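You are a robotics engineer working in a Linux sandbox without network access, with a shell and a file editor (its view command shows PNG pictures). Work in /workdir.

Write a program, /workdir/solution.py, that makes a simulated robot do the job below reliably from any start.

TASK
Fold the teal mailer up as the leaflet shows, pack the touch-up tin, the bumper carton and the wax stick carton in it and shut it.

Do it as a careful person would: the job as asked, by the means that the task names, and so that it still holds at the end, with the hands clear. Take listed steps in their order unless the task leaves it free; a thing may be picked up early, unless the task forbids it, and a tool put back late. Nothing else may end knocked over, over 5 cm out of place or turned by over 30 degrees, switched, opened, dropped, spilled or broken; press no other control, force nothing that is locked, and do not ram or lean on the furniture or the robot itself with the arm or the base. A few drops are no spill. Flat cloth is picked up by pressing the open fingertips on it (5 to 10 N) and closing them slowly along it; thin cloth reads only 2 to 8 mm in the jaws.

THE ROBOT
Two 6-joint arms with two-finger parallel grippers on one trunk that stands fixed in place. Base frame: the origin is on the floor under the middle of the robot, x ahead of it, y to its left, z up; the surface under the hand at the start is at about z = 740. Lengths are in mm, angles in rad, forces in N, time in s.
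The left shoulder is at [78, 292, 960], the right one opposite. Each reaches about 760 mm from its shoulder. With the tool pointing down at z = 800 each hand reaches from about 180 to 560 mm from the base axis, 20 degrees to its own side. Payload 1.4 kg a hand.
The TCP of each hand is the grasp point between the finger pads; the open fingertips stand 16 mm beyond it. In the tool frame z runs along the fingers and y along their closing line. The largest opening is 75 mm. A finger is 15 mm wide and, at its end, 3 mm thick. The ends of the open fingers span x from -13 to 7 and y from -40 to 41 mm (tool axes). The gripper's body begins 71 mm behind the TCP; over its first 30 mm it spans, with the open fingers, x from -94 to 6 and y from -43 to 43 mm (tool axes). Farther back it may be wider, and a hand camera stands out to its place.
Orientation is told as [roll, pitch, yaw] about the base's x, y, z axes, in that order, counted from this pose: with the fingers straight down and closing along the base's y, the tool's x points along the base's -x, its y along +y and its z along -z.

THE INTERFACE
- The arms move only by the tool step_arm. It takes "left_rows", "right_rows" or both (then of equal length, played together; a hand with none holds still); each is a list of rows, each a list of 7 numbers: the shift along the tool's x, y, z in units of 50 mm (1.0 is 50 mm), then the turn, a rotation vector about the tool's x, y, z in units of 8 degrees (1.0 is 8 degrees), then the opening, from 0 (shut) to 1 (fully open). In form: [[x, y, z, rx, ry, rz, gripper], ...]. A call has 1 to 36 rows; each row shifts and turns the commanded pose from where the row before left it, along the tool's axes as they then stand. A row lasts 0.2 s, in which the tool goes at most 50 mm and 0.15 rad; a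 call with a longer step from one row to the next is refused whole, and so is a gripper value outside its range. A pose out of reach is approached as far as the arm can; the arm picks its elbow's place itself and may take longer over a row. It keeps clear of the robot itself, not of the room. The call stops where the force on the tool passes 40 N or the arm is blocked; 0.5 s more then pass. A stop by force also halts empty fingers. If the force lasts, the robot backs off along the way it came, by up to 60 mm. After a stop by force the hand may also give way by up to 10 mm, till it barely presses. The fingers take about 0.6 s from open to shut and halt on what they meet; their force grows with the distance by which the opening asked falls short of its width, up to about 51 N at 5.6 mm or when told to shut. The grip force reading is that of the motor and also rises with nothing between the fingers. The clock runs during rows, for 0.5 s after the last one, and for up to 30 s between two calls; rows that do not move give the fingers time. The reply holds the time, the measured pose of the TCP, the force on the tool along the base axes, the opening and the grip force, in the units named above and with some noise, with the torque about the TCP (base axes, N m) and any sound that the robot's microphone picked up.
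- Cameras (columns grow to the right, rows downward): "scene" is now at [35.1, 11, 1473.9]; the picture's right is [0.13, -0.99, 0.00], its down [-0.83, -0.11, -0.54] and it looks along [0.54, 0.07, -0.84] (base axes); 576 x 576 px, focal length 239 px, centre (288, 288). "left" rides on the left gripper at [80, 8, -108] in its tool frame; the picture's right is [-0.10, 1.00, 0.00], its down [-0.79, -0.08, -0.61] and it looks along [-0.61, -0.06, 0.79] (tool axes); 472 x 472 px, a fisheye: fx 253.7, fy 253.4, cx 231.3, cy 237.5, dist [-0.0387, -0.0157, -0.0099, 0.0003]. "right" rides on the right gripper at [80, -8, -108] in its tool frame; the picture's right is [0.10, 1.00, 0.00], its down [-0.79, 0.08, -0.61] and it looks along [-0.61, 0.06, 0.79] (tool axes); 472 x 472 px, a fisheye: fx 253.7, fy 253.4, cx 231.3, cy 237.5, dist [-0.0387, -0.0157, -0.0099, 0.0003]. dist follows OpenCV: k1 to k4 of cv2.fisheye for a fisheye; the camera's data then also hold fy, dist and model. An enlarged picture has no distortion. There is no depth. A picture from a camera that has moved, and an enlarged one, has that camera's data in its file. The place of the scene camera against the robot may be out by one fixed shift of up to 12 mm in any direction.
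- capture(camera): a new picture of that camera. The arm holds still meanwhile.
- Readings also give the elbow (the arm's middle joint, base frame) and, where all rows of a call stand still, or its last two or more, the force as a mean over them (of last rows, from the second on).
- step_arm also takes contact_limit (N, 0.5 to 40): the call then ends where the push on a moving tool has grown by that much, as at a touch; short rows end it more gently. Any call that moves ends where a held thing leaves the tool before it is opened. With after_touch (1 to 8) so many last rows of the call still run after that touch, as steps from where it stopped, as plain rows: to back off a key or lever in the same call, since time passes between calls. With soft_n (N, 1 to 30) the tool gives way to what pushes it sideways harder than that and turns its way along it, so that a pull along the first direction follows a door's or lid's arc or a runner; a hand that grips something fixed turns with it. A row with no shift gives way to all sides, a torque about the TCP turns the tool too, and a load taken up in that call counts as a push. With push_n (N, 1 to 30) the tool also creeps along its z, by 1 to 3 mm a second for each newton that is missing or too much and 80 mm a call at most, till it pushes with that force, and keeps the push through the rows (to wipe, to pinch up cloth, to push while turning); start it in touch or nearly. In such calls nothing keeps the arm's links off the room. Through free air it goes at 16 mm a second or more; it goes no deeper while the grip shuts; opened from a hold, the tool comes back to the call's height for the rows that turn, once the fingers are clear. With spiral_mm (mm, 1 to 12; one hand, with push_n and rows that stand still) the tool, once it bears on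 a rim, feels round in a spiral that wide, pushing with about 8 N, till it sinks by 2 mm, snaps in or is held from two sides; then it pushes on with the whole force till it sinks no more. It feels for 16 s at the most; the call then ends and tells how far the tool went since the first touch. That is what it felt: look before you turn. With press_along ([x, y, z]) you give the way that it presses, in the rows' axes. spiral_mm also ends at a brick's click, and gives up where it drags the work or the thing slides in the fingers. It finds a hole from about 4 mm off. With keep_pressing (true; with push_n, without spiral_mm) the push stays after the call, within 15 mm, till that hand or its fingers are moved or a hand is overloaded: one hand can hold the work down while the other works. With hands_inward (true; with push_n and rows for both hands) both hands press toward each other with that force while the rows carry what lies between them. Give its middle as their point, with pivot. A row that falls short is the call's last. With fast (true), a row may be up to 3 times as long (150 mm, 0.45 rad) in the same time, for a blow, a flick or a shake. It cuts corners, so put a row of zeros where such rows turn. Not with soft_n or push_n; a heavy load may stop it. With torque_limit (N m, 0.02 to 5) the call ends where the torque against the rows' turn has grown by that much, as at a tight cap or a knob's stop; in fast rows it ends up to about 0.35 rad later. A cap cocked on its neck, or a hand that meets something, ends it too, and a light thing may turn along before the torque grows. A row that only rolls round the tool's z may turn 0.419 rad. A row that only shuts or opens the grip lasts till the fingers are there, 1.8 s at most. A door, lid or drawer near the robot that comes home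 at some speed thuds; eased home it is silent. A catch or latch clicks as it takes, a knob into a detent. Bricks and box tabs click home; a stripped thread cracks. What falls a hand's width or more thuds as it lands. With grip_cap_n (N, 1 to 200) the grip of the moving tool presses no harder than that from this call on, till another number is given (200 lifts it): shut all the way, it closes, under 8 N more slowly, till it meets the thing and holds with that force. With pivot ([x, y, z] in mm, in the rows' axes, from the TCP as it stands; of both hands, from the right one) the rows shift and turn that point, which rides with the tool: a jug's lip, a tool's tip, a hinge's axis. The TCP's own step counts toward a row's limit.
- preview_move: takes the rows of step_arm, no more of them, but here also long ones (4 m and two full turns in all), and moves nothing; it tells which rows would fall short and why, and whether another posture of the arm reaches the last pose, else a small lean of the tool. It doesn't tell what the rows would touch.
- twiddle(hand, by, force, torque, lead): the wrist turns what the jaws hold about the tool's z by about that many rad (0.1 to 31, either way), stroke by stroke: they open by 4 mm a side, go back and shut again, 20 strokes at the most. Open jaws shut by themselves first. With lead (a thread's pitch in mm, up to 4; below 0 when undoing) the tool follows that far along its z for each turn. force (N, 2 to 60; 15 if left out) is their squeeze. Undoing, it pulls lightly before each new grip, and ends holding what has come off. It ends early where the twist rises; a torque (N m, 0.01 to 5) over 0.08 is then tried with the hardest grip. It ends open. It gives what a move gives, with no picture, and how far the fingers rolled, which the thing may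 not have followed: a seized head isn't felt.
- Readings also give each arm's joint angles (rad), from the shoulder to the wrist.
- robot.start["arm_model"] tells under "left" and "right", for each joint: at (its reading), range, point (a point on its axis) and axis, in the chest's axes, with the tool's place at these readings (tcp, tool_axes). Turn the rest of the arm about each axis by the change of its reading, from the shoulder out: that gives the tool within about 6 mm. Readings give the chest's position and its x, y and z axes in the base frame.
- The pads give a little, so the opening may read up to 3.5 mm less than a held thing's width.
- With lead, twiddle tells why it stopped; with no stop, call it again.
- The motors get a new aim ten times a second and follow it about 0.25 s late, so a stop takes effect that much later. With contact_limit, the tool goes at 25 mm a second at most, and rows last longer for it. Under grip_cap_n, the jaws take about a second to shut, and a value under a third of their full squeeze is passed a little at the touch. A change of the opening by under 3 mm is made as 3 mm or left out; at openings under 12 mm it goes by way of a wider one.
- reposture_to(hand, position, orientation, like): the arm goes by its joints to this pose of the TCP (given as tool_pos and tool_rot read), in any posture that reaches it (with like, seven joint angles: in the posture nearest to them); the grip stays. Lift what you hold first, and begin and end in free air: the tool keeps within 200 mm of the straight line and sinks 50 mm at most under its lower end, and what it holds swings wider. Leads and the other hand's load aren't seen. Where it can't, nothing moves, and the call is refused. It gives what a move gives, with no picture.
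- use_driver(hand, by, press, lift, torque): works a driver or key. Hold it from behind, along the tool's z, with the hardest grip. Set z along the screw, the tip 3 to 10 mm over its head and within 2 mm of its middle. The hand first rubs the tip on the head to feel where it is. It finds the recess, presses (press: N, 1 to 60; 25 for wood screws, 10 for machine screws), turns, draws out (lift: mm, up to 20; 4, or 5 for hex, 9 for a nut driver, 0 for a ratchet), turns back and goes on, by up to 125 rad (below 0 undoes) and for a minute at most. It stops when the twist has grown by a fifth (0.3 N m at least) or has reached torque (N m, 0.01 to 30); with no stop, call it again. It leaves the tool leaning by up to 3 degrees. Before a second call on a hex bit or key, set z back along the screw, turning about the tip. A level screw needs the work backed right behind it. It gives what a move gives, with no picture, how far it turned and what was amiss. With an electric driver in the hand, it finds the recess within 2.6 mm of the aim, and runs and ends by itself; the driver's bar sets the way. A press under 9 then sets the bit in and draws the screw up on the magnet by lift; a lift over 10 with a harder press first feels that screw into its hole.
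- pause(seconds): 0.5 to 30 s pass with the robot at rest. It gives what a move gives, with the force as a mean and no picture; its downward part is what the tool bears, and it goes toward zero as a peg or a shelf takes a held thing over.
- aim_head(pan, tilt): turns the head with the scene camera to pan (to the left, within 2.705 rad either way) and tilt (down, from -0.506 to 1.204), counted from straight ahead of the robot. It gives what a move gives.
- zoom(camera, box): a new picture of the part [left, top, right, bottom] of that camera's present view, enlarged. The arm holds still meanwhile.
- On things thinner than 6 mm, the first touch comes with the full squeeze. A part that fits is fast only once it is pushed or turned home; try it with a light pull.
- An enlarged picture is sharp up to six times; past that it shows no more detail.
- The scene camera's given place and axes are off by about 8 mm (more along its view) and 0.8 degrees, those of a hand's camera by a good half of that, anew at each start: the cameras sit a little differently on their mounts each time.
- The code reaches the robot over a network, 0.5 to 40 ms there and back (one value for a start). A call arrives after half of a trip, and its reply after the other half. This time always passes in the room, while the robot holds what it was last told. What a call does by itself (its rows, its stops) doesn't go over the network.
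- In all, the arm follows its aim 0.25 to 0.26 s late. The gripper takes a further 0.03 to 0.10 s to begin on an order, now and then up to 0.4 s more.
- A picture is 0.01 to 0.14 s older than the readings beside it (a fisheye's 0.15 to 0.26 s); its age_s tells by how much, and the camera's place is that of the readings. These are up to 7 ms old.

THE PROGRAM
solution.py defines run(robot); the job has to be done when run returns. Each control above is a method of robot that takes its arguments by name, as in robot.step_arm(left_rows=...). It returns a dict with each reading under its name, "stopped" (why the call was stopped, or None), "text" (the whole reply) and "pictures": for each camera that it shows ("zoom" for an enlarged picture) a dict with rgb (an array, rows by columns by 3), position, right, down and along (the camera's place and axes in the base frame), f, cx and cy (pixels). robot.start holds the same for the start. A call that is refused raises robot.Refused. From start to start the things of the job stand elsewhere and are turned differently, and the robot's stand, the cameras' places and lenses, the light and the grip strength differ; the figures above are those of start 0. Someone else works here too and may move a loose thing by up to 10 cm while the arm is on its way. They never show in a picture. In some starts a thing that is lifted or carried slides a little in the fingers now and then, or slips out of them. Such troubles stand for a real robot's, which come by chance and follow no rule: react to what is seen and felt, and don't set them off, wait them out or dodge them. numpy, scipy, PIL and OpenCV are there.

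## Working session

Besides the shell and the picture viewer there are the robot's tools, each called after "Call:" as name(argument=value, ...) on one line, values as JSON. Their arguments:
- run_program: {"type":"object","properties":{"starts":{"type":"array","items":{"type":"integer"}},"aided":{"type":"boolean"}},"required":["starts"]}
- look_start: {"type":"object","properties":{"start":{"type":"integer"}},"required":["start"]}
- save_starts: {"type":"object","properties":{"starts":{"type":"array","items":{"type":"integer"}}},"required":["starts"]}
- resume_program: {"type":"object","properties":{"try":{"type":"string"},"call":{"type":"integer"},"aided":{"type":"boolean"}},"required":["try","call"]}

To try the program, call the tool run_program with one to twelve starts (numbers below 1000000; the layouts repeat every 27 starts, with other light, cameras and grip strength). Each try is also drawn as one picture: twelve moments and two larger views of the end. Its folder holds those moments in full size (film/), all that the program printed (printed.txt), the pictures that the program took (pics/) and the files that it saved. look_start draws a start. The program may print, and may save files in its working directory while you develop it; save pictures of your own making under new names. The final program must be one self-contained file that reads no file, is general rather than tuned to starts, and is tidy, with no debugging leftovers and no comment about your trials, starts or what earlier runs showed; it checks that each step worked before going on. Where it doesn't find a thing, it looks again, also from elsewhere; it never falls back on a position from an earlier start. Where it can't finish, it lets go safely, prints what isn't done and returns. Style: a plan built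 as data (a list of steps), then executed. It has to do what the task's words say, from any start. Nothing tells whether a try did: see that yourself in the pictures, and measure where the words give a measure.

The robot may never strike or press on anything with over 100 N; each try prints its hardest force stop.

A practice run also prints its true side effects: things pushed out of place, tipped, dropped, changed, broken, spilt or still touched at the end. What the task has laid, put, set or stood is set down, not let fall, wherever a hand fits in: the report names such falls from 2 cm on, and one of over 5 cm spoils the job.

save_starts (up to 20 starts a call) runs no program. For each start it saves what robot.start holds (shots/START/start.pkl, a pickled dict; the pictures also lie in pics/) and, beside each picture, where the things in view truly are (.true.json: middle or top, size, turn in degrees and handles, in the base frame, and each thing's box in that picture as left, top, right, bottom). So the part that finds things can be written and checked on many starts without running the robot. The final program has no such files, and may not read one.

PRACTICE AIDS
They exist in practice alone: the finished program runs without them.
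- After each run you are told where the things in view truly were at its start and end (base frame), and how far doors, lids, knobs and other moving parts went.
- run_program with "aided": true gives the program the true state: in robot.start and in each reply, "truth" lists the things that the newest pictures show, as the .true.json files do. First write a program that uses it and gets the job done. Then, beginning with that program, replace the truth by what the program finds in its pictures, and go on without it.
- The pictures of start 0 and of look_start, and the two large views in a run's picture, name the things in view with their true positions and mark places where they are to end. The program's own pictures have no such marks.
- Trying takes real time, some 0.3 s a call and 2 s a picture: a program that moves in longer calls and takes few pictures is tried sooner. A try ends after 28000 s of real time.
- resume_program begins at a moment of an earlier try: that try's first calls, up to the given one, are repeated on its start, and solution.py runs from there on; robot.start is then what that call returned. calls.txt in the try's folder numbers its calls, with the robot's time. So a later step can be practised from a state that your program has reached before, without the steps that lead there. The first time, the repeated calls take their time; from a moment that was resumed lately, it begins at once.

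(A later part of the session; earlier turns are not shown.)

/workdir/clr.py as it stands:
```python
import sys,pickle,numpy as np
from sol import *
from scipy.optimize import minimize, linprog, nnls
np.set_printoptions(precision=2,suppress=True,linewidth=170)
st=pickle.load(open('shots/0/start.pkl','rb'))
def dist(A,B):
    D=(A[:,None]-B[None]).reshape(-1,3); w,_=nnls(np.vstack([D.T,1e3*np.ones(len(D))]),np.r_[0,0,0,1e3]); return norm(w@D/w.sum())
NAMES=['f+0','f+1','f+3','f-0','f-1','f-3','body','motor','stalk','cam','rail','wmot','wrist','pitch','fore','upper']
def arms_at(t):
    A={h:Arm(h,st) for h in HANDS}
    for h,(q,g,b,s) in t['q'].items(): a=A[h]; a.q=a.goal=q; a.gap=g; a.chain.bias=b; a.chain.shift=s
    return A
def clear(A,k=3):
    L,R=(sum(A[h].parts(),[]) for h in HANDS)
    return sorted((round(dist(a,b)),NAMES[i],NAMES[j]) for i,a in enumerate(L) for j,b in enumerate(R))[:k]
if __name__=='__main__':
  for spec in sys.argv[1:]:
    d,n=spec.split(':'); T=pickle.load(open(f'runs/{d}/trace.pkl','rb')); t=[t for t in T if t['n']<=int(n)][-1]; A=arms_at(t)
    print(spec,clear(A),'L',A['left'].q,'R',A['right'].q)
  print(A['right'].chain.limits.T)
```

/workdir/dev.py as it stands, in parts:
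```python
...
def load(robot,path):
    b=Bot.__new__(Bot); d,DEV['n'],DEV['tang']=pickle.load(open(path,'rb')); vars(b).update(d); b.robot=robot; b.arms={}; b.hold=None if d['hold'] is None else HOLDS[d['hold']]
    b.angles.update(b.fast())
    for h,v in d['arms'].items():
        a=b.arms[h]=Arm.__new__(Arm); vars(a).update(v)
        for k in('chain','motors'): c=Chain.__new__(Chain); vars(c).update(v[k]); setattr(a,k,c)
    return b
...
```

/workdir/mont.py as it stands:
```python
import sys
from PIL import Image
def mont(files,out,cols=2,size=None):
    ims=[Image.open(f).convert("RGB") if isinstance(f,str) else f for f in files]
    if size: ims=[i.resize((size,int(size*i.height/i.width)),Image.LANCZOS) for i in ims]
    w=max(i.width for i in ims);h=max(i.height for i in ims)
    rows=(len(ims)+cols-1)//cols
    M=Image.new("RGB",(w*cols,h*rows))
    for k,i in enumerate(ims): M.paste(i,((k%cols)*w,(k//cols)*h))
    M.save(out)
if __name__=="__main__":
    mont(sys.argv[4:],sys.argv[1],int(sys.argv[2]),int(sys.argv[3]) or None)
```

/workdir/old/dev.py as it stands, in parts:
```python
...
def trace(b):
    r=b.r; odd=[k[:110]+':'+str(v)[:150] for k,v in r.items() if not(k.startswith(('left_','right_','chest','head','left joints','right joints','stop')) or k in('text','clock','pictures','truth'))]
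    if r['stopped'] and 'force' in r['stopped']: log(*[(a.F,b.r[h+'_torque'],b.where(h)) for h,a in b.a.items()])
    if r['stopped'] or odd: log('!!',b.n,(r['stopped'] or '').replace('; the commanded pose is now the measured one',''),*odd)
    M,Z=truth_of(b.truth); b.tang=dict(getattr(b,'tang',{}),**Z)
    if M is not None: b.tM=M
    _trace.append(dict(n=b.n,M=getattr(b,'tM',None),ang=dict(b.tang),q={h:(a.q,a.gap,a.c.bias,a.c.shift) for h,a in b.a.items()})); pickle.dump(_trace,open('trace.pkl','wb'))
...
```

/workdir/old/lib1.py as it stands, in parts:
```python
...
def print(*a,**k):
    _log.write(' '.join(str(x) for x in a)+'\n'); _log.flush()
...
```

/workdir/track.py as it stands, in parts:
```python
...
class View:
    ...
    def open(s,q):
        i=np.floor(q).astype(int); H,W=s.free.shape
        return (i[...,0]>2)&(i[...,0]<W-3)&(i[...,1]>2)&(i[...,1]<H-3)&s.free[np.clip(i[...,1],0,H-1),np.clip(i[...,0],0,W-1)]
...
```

```bash
cd /workdir && cat src/7_plan.py; cat dev.py
```

```text
# ---- The plan ----

Step = namedtuple('Step', 'stage name hold work done')


def bent(least, *creases):
    return lambda bot: all(bot.angles[name] >= least for name in creases)


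def pressed(wall):
    """A wall that has been pressed hard enough stands nearly upright, and the table has bent its ears back."""
    return lambda bot: bot.angles[wall] >= 60 and bot.angles[f'right {wall} ear'] < -30


def edge_up(hand, panel, least):
    return lambda bot: edge_height(bot, hand, panel) >= least


def latched(hand):
    return lambda bot: hand in bot.latched


def packed(name):
    return lambda bot: name in bot.packed


def at_site(bot):
    return close(bot.mailer, bot.site, 25, 8)


def either(*checks):
    return lambda bot: any(check(bot) for check in checks)


def side_steps(hand, hold):
    stage = f'{hand} side'
    return [Step(stage, f'lift the {hand} side off the table', hold, (lift_edge, hand, 'inner', 15, 49, 24),
                 either(edge_up(hand, 'inner', 13), bent(15, f'{hand} outer'))),
            Step(stage, f'roll the {hand} side wall and latch it', hold, (roll_side, hand), latched(hand))]


ON_WING = Anchor('left', (105, 186), aim(270, 15, 90), 50)
ON_BASE = Anchor('left', (60, 0), aim(0, 27, 134), 0)
ON_FRONT = Anchor('left', (10, -72), aim(0, 24, 158), 0, force=20, approach=110)
ON_SIDE = Anchor('left', (210, 0), aim(270), 50)
ON_SIDE_HARD = Anchor('left', (174, 2), aim(0, 35, 180), 70, force=26, approach=110)
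BETWEEN_WALLS = {hand: Anchor(hand, (50, 0), aim(0, 26, 180), 30, spread=OPEN) for hand in HANDS}
IN_BOX = {hand: Anchor(hand, (u, -18), aim(0, 17, 172), 0, approach=110) for hand, u in (('left', 55), ('right', 60))}
ON_TUCK = {hand: LidHold(hand) for hand in HANDS}
LIFT_LEFT, ROLL_LEFT = side_steps('left', IN_BOX['right'])

PLAN = [
    Step('blank', 'find the mailer and the things', None, (locate,), lambda bot: bot.near_limit is not None),
    Step('blank', 'lay the blank square', None, (square_up,), lambda bot: bot.site is not None and at_site(bot)),
    Step('blank', 'lift a wing off the table', ON_WING, (lift_edge, 'right', 'wing', 20, 50),
         edge_up('right', 'wing', 19)),
    Step('blank', 'raise the back wall', ON_BASE, (raise_back, 'right'), bent(35, 'back')),
    Step('walls', 'slide the blank forward', None, (make_space,), at_site),
    Step('walls', 'raise the front wall', ON_FRONT, (raise_front, 'right'), bent(15, 'front')),
    Step('walls', 'crease the back wall', ON_SIDE, (crease_back, 'right'), pressed('back')),
    Step('walls', 'lean the lid back', ON_SIDE, (push_wing, 'right', 25, {'back': 72, 'wing': 20}),
         lambda bot: bot.angles['back'] < 88),
    Step('walls', 'crease the front wall', ON_SIDE_HARD, (crease_front, 'right'), pressed('front')),
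    *[Step('left side', f'fold the {hand} {ear} in', BETWEEN_WALLS[OTHER[hand]], (fold_flap, hand, ear),
           bent(70, f'{hand} {ear}')) for hand in ('right', 'left') for ear in ('back ear', 'front ear')],
    LIFT_LEFT,
    *[Step('left side', f'stand the {wall} wall upright', IN_BOX['right'], (straighten, 'left', wall), bent(84, wall))
      for wall in ('back', 'front')],
    ROLL_LEFT,
    Step('right side', 'push the right wing out of the way', IN_BOX['left'],
         (push_wing, 'right', 45, {'wing': -32, 'lid': -6}), lambda bot: bot.angles['right wing'] < 15),
    *side_steps('right', IN_BOX['left']),
    Step('packing', 'find the things', None, (locate,), lambda bot: len(bot.items) + len(bot.packed) == len(SIZES)),
    *[Step('packing', f'pack the {name}', None, (pack, name), packed(name)) for name in BERTHS],
    *[Step('lid', f'fold the {hand} wing in', ON_TUCK[OTHER[hand]], (fold_flap, hand, 'wing'), bent(75, f'{hand} wing'))
      for hand in HANDS],
    Step('lid', 'bend the tuck flap', ON_TUCK['left'], (bend_tuck, 'left'), bent(60, 'tuck')),
    Step('lid', 'tuck the flap in', None, (tuck_in, 'right'), tucked_in),
    Step('lid', 'press the lid shut', None, (press_home, 'right'), bent(85, 'lid')),
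]
TRIES = 4


def perform(bot, step):
    if step.hold is not bot.hold:
        change_hold(bot, step.hold)
    work, *arguments = step.work
    work(bot, *arguments)
    if not step.done(bot):
        raise Trouble('it does not look right')


def withdraw(bot, hand):
    """Opens a pinch, and draws a hand that is low back along its fingers."""
    arm = bot.arms[hand]
    tip = inv(DESK) @ arm.now @ pose(p=TIP)
    at, R = tip[:3, 3] * mirror(hand), mirror(hand)[:, None] * tip[:3, :3] * (1, SIDE[hand], 1)
    if arm.gap > .5 and not (bot.carried and bot.carried.hand == hand):
        bot.go(hand, Way(at, R, arm.gap + 16 if arm.gap < 30 else OPEN), frame=DESK, settle=3, grip_cap_n=200)
    if at[2] < 260:
        bot.go(hand, Way(at - 40 * R[:, 2], R, step=8), Way(at - 110 * R[:, 2], R, step=15), frame=DESK)


def let_go(bot):
    """Frees both hands, the holding one last, and sets what is carried back where it came from."""
    holder, bot.hold = bot.hold and bot.hold.hand, None
    for hand in sorted(HANDS, key=lambda h: h == holder):
        with contextlib.suppress(Trouble, bot.robot.Refused):
            withdraw(bot, hand)
    if bot.carried:
        hand, _, frame, lean = bot.carried
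        with contextlib.suppress(Trouble, bot.robot.Refused):
            bot.go(hand, item_way(130, lean), frame=frame)
            set_down(bot, frame)
            withdraw(bot, hand)
    for hand in HANDS:
        with contextlib.suppress(Trouble, bot.robot.Refused):
            bot.go(hand, ASIDE, frame=DESK)
        with contextlib.suppress(bot.robot.Refused):
            bot.reposture(hand, ASIDE, DESK)


def recover(bot):
    """Lets go, looks at everything afresh and restores the room to work in."""
    let_go(bot)
    locate(bot, disturbed=bot.site is not None)
    if bot.site is not None and not bot.latched and not lies_flat(bot):
        clear(bot, [WORK_ZONE])
        if all(bot.angle(hand, 'outer') + bot.angle(hand, 'inner') < 25 for hand in HANDS):
            slide_to(bot, bot.site)
    change_hold(bot, None)
    if bot.angles['tuck'] > 15 or bot.angles['lid'] > 15 and len(bot.latched) == 2:
        look_at_lid(bot, 'right')


def execute(bot, plan):
    """Works through the plan and gives the steps that are left undone.

    After trouble it goes back to the beginning of that stage, and passes over the steps whose checks still hold.
    """
    index, reached, failures, troubled = 0, -1, Counter(), False
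    while index < len(plan):
        step = plan[index]
        try:
            if troubled:
                recover(bot)
                index, troubled = next(i for i, other in enumerate(plan) if other.stage == step.stage), False
                continue
            if index > reached or not step.done(bot):
                reached = max(reached, index)
                perform(bot, step)
            index += 1
        except (Trouble, bot.robot.Refused) as trouble:
            print(f'Trouble in the step "{step.name}": {trouble}.')
            failures[step.name] += 1
            troubled = True
            if failures[step.name] == TRIES:
                return plan[index:]
    return []


def run(robot):
    bot = Bot(robot)
    try:
        undone = execute(bot, PLAN)
    finally:
        let_go(bot)
    print('Not done: ' + '; '.join(step.name for step in undone) + '.' if undone else 'The mailer is packed and shut.')


# ======== development wrapper ========
import sys, pickle, traceback
from PIL import Image
np.set_printoptions(precision=1,suppress=True,linewidth=170,legacy='1.25')
_log=open('log.txt','w'); _trace=[]; DEV=dict(n=0,truth=[],tang={},told={},tM=None,f=0)
def log(*a): _log.write(' '.join(str(x) for x in a)+'\n'); _log.flush()
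def abbr(k): return ''.join(w[0] for w in k.split()) if ' ' in k else k
def short(name): return name.replace('teal mailer ','').replace('wall top','top').replace(' wall','').replace('lid wing','wing').replace(' flap','')
class Spy:
    def __init__(s,r): s._r=r; s.start=r.start; s.Refused=r.Refused; s.note(r.start)
    def note(s,r):
        DEV['r']=r; t=DEV['truth']=r.get('truth',DEV['truth']); DEV['tang'].update({short(x['name']):x['now'] for x in t if 'now' in x})
        for x in t:
            if x['name']=='teal mailer': DEV['tM']=flat(*x['centre'][:2],x['yaw']); DEV['tilt']=x.get('tilt')
            if x['name'][:3] in('tou','bum','wax'): DEV['tang'][x['name'][:3]]=f"{[int(c) for c in x['centre']]}{x['yaw']:.0f}"+(f"t{x['tilt']}" if x.get('tilt') else '')
    def __getattr__(s,k):
        def call(**a):
            r=getattr(s._r,k)(**a); DEV['n']+=1; s.note(r)
            odd=[k[:60]+':'+str(v)[:110] for k,v in r.items() if not('times;' in k or k.startswith(('taken','left_','right_','chest','head','left joints','right joints','stop')) or k in('text','clock','pictures','truth'))]
            if r.get('stopped') or odd: log('!!',DEV['n'],(r.get('stopped') or '').replace('; the commanded pose is now the measured one','')[:500].replace('the force on the tool passed its limit at 40 N','FORCE'),*odd)
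            return r
        return call
def caller():
    f=sys._getframe(2)
    while f.f_code.co_name in('go','braced','move','firmly','<lambda>','look','<listcomp>','_w','_'): f=f.f_back
    return f'{f.f_code.co_name}:{f.f_lineno-f.f_code.co_firstlineno}'
def news():
    Z,last=DEV['tang'],DEV['told']; o=[]; M=DEV['tM']
    if M is not None: Z['m']=f"{M[:2,3].astype(int).tolist()}{yaw_of(M):.0f}"+(f"t{DEV['tilt']}" if DEV.get('tilt') else '')
    for k,x in sorted(Z.items()):
        if (x!=last.get(k)) if isinstance(x,str) else abs(x-last.get(k,0))>=1: o.append(f'{k}{x}'.replace(' ','') if isinstance(x,str) else f'{abbr(k)}={x:.0f}'); last[k]=x
    return ' '.join(o)
def wrapped(owner,name):
    def deco(new):
        old=getattr(owner,name) if owner else globals()[name]
        def _w(*a,**k): return new(old,*a,**k)
        setattr(owner,name,_w) if owner else globals().__setitem__(name,_w)
    return deco
@wrapped(Bot,'move')
def _(old,b,paths,**k):
    who=caller()
    try: old(b,paths,**k)
    finally:
        hs=[h for h in paths if len(paths)==1 or not b.hold or h!=b.hold.hand]; F=b.mailer if b.mailer is not None and k.get('frame') is None else DESK
        log(f"[{DEV['n']}]",who,news(),*[f"| {h[0]} {np.round(apply(inv(F)@b.arms[h].now,b.arms[h].tip)*mirror(h)).astype(int).tolist()} e{np.round(b.miss(h,F)).astype(int).tolist()} g{b.arms[h].gap:.0f}".replace(', ',',') for h in hs],*([f"off{b.arms[b.hold.hand].off_centre():.0f}"] if isinstance(b.hold,Anchor) and b.hold.gap>=50 and b.arms[b.hold.hand].load[2]<-15 else []),*[f"F{h[0]}{f:.0f}" for h in HANDS if (f:=norm(DEV['r'].get(h+'_wrist_force',0)))>DEV.get('fmin',29)])
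        _trace.append(dict(n=DEV['n'],M=DEV['tM'] if DEV['tM'] is not None else b.mailer,ang={k:x for k,x in (DEV['tang'] or b.angles).items() if k in PANELS},q={h:(a.q,a.gap,a.chain.bias,a.chain.shift) for h,a in b.arms.items()}))
@wrapped(None,'best_fit')
def _(old,*a): DEV['fit']=old(*a); return DEV['fit']
def overlay(v,G,ang):
    im=(255*(v.rgb/255)**.75).astype(np.uint8); im[~v.free]=im[~v.free]*.8; r=v.rim(panel_poses(G,ang)); d,ok=v.match(r.pixels,r.normals,3)
    for p,g,o in zip(r.pixels,ok&(abs(d)<1.3),v.usable(r.pixels)):
        if o: cv2.circle(im,tuple(p.astype(int)),1,(255,255,0) if g else (255,0,0),-1)
    return im
@wrapped(Bot,'observe')
def _(old,b,h,v,*a,**k):
    who=caller(); before=b.where(h); M=b.mailer; ang=dict(b.angles); ok=old(b,h,v,*a,**k); f=DEV['fit']; n=DEV['n']
    im=overlay(v,f.pose,f.angles); cv2.putText(im,f'{n} {h[0]} {who}',(3,16),0,.55,(255,255,255),1); Image.fromarray(im).save(f'v{n:03d}.jpg',quality=88)
    log(f'[{n}] see',h[0],who,f.matched.total(),round(agreement(f),2),'' if ok else 'REJECTED',b.where(h)-before,*([f"{abbr(c)}:{b.angles[c]:.0f}/{x:.0f}" for c,x in DEV['tang'].items() if c in PANELS and (abs(b.angles[c]-x)>3 or who.startswith('straigh') and c in('front','back') or who.startswith(('tuck_in','straddle','look_at')) and c in('lid','tuck','back'))] if DEV['tang'] else [f"{abbr(c)}~{x:.0f}" for c,x in b.angles.items() if abs(ang[c]-x)>2]))
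    return ok
@wrapped(None,'find_item')
def _(old,v,name,near=None):
    X=old(v,name,near); im=v.rgb.copy(); l,w,h=SIZES[name]; DEV['f']+=1
    if X is not None: cv2.polylines(im,[cv2.convexHull(v.pixels(apply(X,cuboid((-l/2,l/2),(-w/2,w/2),(0,h)))).astype(np.int32))],True,(0,255,0))
    Image.fromarray(im).save(f"f{DEV['n']:03d}{name[0]}.jpg",quality=92); log(f"[{DEV['n']}] find",name[:3],X is not None and (X[:2,3],round(yaw_of(X))),DEV['tang'].get(name[:3].replace('tin','tou'),'')); return X
@wrapped(None,'find_in_box')
def _(old,v,M,name):
    P=old(v,M,name); Image.fromarray(v.rgb).save(f"f{DEV['n']:03d}.jpg",quality=92); log(f"[{DEV['n']}] inbox",name[:3],P is not None and (len(P),P.min(0),P.max(0))); return P
@wrapped(None,'rescan')
def _(old,views,M,ang,cs):
    r=old(views,M,ang,cs)
    if cs: log('rescan',*[f"{abbr(c)}:{ang[c]:.0f}>{r[c]:.0f}/{DEV['tang'].get(c,np.nan):.0f}" for c in cs if abs(r[c]-ang[c])>2 or abs(r[c]-DEV['tang'].get(c,r[c]))>4])
    return r
@wrapped(None,'recover')
def _(old,b): log('RECOVER'); old(b); log('recovered',*[f"{abbr(c)}:{b.angles[c]:.0f}/{x:.0f}" for c,x in DEV['tang'].items() if c in PANELS and abs(b.angles[c]-x)>4])
@wrapped(Bot,'view')
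def _(old,b,h):
    v=old(b,h); DEV['view']=(dict(rgb=v.rgb,dist=v.dist,f=v.focal[0],fy=v.focal[1],cx=v.centre[0],cy=v.centre[1]),v.pose,sum(b.arms[OTHER[h]].parts(),[]),b.arms[h].parts()[0]); return v
@wrapped(None,'firmly')
def _(old,b,*a,**k):
    r=old(b,*a,**k)
    if 'lid' in SHAKE and b.angles['lid']>50 and len(b.latched)==2: SHAKE.remove('lid'); raise Trouble('shake lid')
    return r
HOLDS=[s.hold for s in PLAN]
class Done(Exception): pass
@wrapped(None,'perform')
def _(old,b,step):
    i=PLAN.index(step); log('==',i,step.name)
    if i==27 and 'out' in SHAKE and 'lid' not in SHAKE: SHAKE.remove('out'); return
    try: old(b,step)
    except Trouble as e:
        log('TROUBLE',i,e)
        if UPTO<99: raise Done()
        raise
    finally: pickle.dump(_trace,open('trace.pkl','wb'))
    if i in SHAKE: SHAKE.remove(i); raise Trouble('shake')
    d=dict(vars(b),robot=None,hold=b.hold and HOLDS.index(b.hold),arms={h:dict(vars(a),chain=vars(a.chain),motors=vars(a.motors)) for h,a in b.arms.items()})
    pickle.dump((d,DEV['n'],DEV['tang']),open(f'{i}.ck','wb')); log('SAVED',i,DEV['n'])
    if i==UPTO: raise Done()
def load(robot,path):
    b=Bot.__new__(Bot); d,DEV['n'],DEV['tang']=pickle.load(open(path,'rb')); vars(b).update(d); b.robot=robot; b.arms={}; b.hold=None if d['hold'] is None else HOLDS[d['hold']]
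    b.angles.update(b.fast())
    for h,v in d['arms'].items():
        a=b.arms[h]=Arm.__new__(Arm); vars(a).update(v)
        for k in('chain','motors'): c=Chain.__new__(Chain); vars(c).update(v[k]); setattr(a,k,c)
    return b
@wrapped(None,'run')
def _(old,robot):
    robot=Spy(robot)
    try:
        b=load(robot,FROM) if FROM else Bot(robot); first=int(FROM.split('/')[-1][:-3])+1 if FROM else 0
        undone=execute(b,PLAN[first:]); let_go(b)
        log('FINAL','UNDONE '+undone[0].name if undone else 'ok',f"lid~{b.angles['lid']:.0f}",*[f'{abbr(k)}={x:.0f}' for k,x in sorted(DEV['tang'].items()) if k.split()[-1] in('lid','tuck','wing','top')])
    except Done: pass
    except Exception: log('CRASH',traceback.format_exc()[-900:])
```

```bash
cd /workdir && ls runs/132_start94/v27*.jpg runs/132_start94/v28*.jpg runs/132_start94/v24*; python3 mont.py /tmp/m.jpg 3 472 runs/132_start94/v248.jpg runs/132_start94/v270.jpg runs/132_start94/v273.jpg runs/132_start94/v280.jpg runs/132_start94/v281.jpg runs/132_start94/v293.jpg; sed -n 272,276p runs/132_start94/calls.txt | cut -c1-900; grep -h -A3 "straighten:9" runs/132_start8[3-9]/log.txt | grep -v "^--" | cut -c1-150 | head -40
```

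```text
runs/132_start94/v241.jpg
runs/132_start94/v248.jpg
runs/132_start94/v270.jpg
runs/132_start94/v273.jpg
runs/132_start94/v280.jpg
runs/132_start94/v281.jpg
272 512.0 s step_arm
273 512.0 s capture
274 514.3 s step_arm
275 515.1 s step_arm
276 515.8 s step_arm
[310] straighten:9  | l [167,113,104] e[-1,-2,-2] g0
[311] see l straighten:10 239 0.91  [ 1.  -2.9 -2.2] lt:0/4 front:84/83 li:23/18 back:71/73
[312] straighten:15 back=76 | l [78,103,109] e[0,0,-2] g0
[313] straighten:16 back=81 | l [79,88,114] e[1,-1,-2] g0
[320] straighten:9  | l [141,-100,85] e[1,-1,2] g0
[321] see l straighten:10 201 0.81  [ 1.5 -1.5 -0.2] lt:0/4 front:83/83 li:24/18 back:87/89
[322] straighten:15  | l [93,-91,51] e[3,-2,2] g0
[323] straighten:16 front=88 | l [92,-82,52] e[2,3,3] g0
[269] straighten:9  | l [162,109,105] e[-6,-6,-1] g0
[270] see l straighten:10 216 0.85  [ 2.2 -2.2 -2.5] back:70/72 li:24/21 front:85/84
[271] straighten:15 back=76 | l [76,102,111] e[-2,-3,1] g0
[272] straighten:16 back=81 | l [78,86,114] e[0,-4,-1] g0
[279] straighten:9  | l [139,-102,84] e[-1,-4,1] g0
[280] see l straighten:10 209 0.85  [-0.7 -2.1 -0.2] back:87/88 li:25/21 front:84/84
[281] straighten:15  | l [92,-89,50] e[2,-1,1] g0
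[282] straighten:16 front=88 | l [92,-80,51] e[2,3,2] g0
[303] straighten:9  | l [160,107,110] e[-8,-3,0] g0
[304] see l straighten:10 221 0.87  [ 2.7 -1.5 -1.9] lt:0/3 li:22/19 lfe:89/92 front:86/85 back:73/74
[305] straighten:15 back=78 lw=1 | l [74,97,112] e[-4,-3,0] g0
[306] straighten:16 back=82 | l [76,85,115] e[-2,-2,-1] g0
[313] straighten:9  | l [137,-102,81] e[-3,-5,-1] g0
[314] see l straighten:10 205 0.83  [ 0.4 -0.2 -0.1] lt:0/3 li:23/19 front:86/85 back:87/88
[315] straighten:15  | l [90,-90,50] e[0,-4,1] g0
[316] straighten:16 front=89 | l [90,-81,49] e[0,1,0] g0
[295] straighten:9  | l [161,109,106] e[-7,-4,-1] g0
[296] see l straighten:10 243 0.89  [-0.6 -2.5 -1.8] front:83/83 li:24/20 back:72/74
[297] straighten:15 back=78 | l [74,96,111] e[-4,-4,-1] g0
[298] straighten:16 back=82 | l [77,81,114] e[-1,-6,-2] g0
[312] straighten:9  | l [138,-104,83] e[-2,-3,1] g0
[313] see l straighten:10 206 0.8  [ 1.4 -0.9 -0.6] front:83/83 li:24/20 back:88/90
[314] straighten:15  | l [91,-93,51] e[1,-4,2] g0
[315] straighten:16 front=86 | l [91,-84,50] e[1,1,1] g0
[361] straighten:9  | l [165,108,109] e[-3,-3,0] g0
[362] see l straighten:10 219 0.89  [-0.5 -2.7 -1.5] back:73/74 li:26/21 lt:0/4 front:84/84
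[363] straighten:15 back=77 | l [77,100,111] e[-1,0,-1] g0
[364] straighten:16 back=81 | l [79,84,115] e[1,-3,-1] g0
[371] straighten:9  | l [141,-101,82] e[1,-3,-1] g0
[372] see l straighten:10 189 0.78  [ 2.1 -0.8 -0.4] back:87/88 li:27/21 lt:0/4 front:83/84
[373] straighten:15  | l [92,-88,51] e[2,0,2] g0
[374] straighten:16 front=87 | l [92,-81,51] e[2,3,2] g0
```

View /tmp/m.jpg

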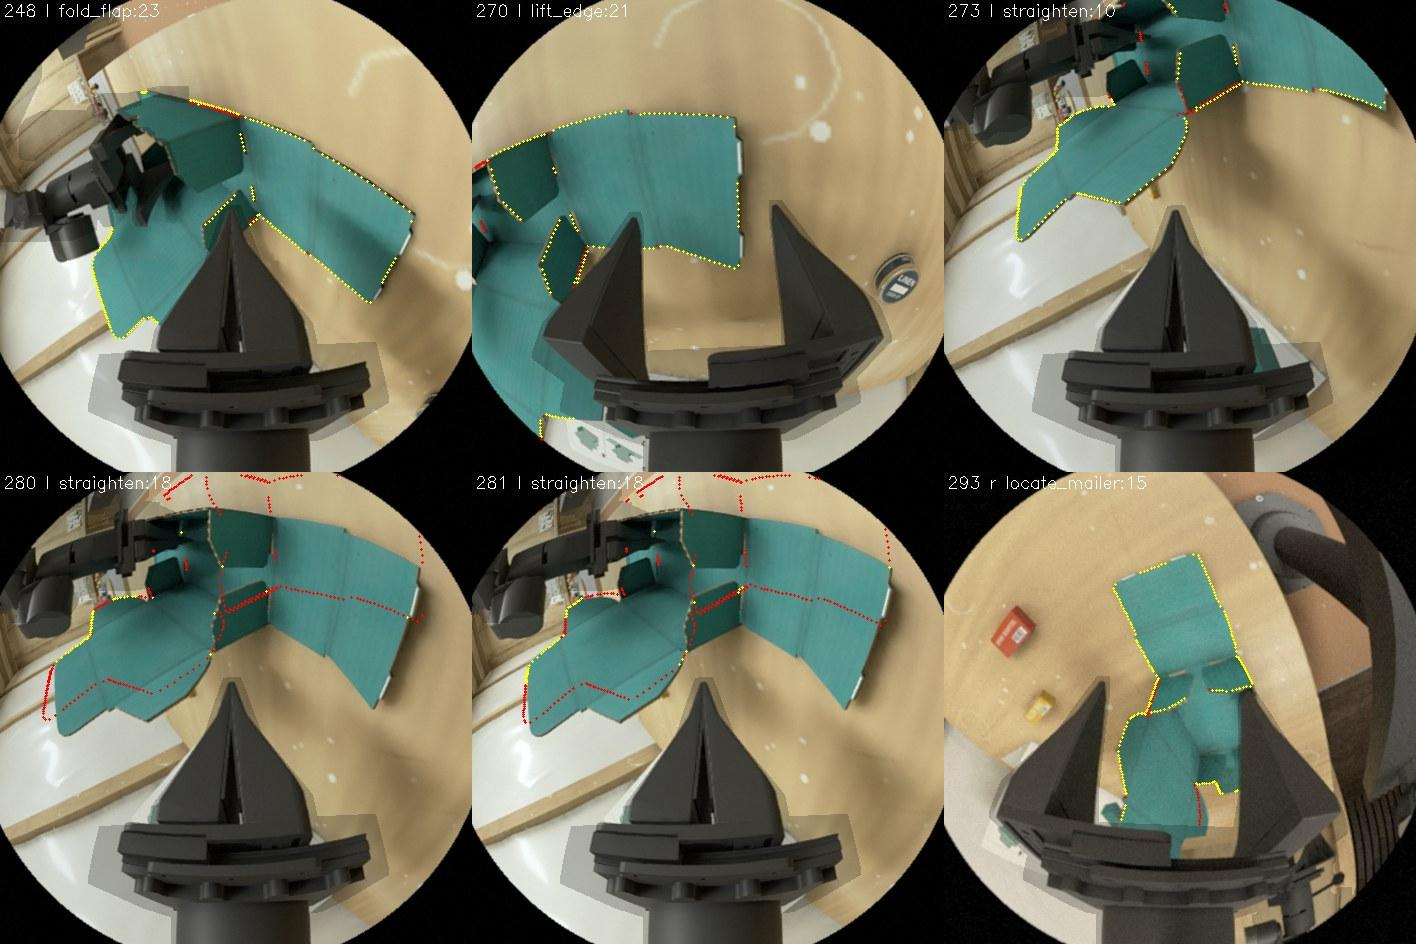

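```bash
cd /workdir && cat src/*.py > sol.py; cat near.py | head -40; python3 - <<'E'
import pickle,numpy as np
np.set_printoptions(precision=0,suppress=True,linewidth=200)
for run,rng in (('132_start94',range(270,280)),('132_start84',range(268,274)),('132_start83',range(308,314))):
    T=pickle.load(open(f'runs/{run}/trace.pkl','rb'))
    for t in T:
        if t['n'] in rng: print(run,t['n'],np.degrees(t['q']['left'][0]),np.round(np.degrees(t['q']['left'][2]),1).tolist(),t['q']['left'][3])
E
grep -n "!!" runs/132_start94/log.txt | head; python3 near.py 132_start94:274 | head -20
```

```text
import sys; sys.path.insert(0,'/workdir')
from clr import *
def near(spec,k=4):
    d,n=spec.split(':'); T=pickle.load(open(f'runs/{d}/trace.pkl','rb')); t=[t for t in T if t['n']<=int(n)][-1]; A=arms_at(t)
    P={nm:apply(t['M']@X,CORNERS[nm]) for nm,X in fold(t['ang']).items()}
    for h in HANDS: print(spec,h,sorted((round(dist(a,b)),NAMES[i],nm) for i,a in enumerate(sum(A[h].parts(),[])) for nm,b in P.items() if i>5)[:k])
for s in sys.argv[1:]: near(s)
132_start94 271 [ 6. 34. 88. 60. 83.  5.] [-0.0, -0.1, 0.3, -3.0, -1.0, -1.3] [-9.  2.  4.]
132_start94 272 [ -2.  77.  27.  86.  31. -10.] [-0.0, -0.1, 0.3, -3.0, -1.0, -1.3] [-9.  2.  4.]
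132_start94 274 [ 7. 65. 55. 57. 38. 11.] [-0.1, -0.3, 0.5, -3.1, -1.0, -1.4] [-6.  2.  6.]
132_start94 275 [ 8. 61. 58. 57. 38. 10.] [-0.1, -0.3, 0.5, -3.1, -1.0, -1.4] [-6.  2.  6.]
132_start94 276 [ 8. 59. 61. 57. 38.  8.] [-0.1, -0.3, 0.5, -3.1, -1.0, -1.4] [-6.  2.  6.]
132_start94 277 [ 9. 57. 64. 57. 36.  6.] [-0.1, -0.3, 0.5, -3.1, -1.0, -1.4] [-6.  2.  6.]
132_start94 278 [ 9. 57. 64. 58. 35.  6.] [-0.1, -0.3, 0.5, -3.1, -1.0, -1.4] [-6.  2.  6.]
132_start94 279 [ -2.  69.  42.  82.  36. -10.] [-0.1, -0.3, 0.5, -3.1, -1.0, -1.4] [-6.  2.  6.]
132_start84 268 [ 5. 30. 94. 53. 81. 13.] [0.4, 0.3, 0.2, 0.9, 1.0, -7.2] [-5. -1.  4.]
132_start84 269 [-2. 68. 45. 71. 33.  2.] [0.4, 0.3, 0.2, 0.9, 1.0, -7.2] [-5. -1.  4.]
132_start84 271 [ 8. 59. 61. 48. 34. 21.] [0.4, 0.4, 0.1, 0.8, 1.0, -7.2] [-5.  0.  3.]
132_start84 272 [ 8. 56. 65. 49. 34. 19.] [0.4, 0.4, 0.1, 0.8, 1.0, -7.2] [-5.  0.  3.]
132_start84 273 [ 8. 54. 67. 49. 33. 17.] [0.4, 0.4, 0.1, 0.8, 1.0, -7.2] [-5.  0.  3.]
132_start83 309 [ 6. 33. 89. 58. 82.  4.] [0.3, 0.1, 0.3, -1.3, -0.0, 1.0] [-7.  2.  4.]
132_start83 310 [-2. 75. 31. 80. 36. -6.] [0.3, 0.1, 0.3, -1.3, -0.0, 1.0] [-7.  2.  4.]
132_start83 312 [ 8. 63. 52. 55. 35. 12.] [0.3, 0.2, 0.2, -1.4, -0.0, 1.0] [-8.  3.  2.]
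132_start83 313 [ 8. 60. 57. 55. 35. 10.] [0.3, 0.2, 0.2, -1.4, -0.0, 1.0] [-8.  3.  2.]
387:!! 365 stopped in row 2 (left hand): FORCE (the readings are from after the stop)
132_start94:274 left [(19, 'body', 'left wing'), (45, 'motor', 'left wing'), (69, 'body', 'lid'), (73, 'rail', 'left wing')]
132_start94:274 right [(10, 'body', 'front'), (13, 'body', 'right front ear'), (28, 'body', 'right back ear'), (38, 'cam', 'right wing')]
```

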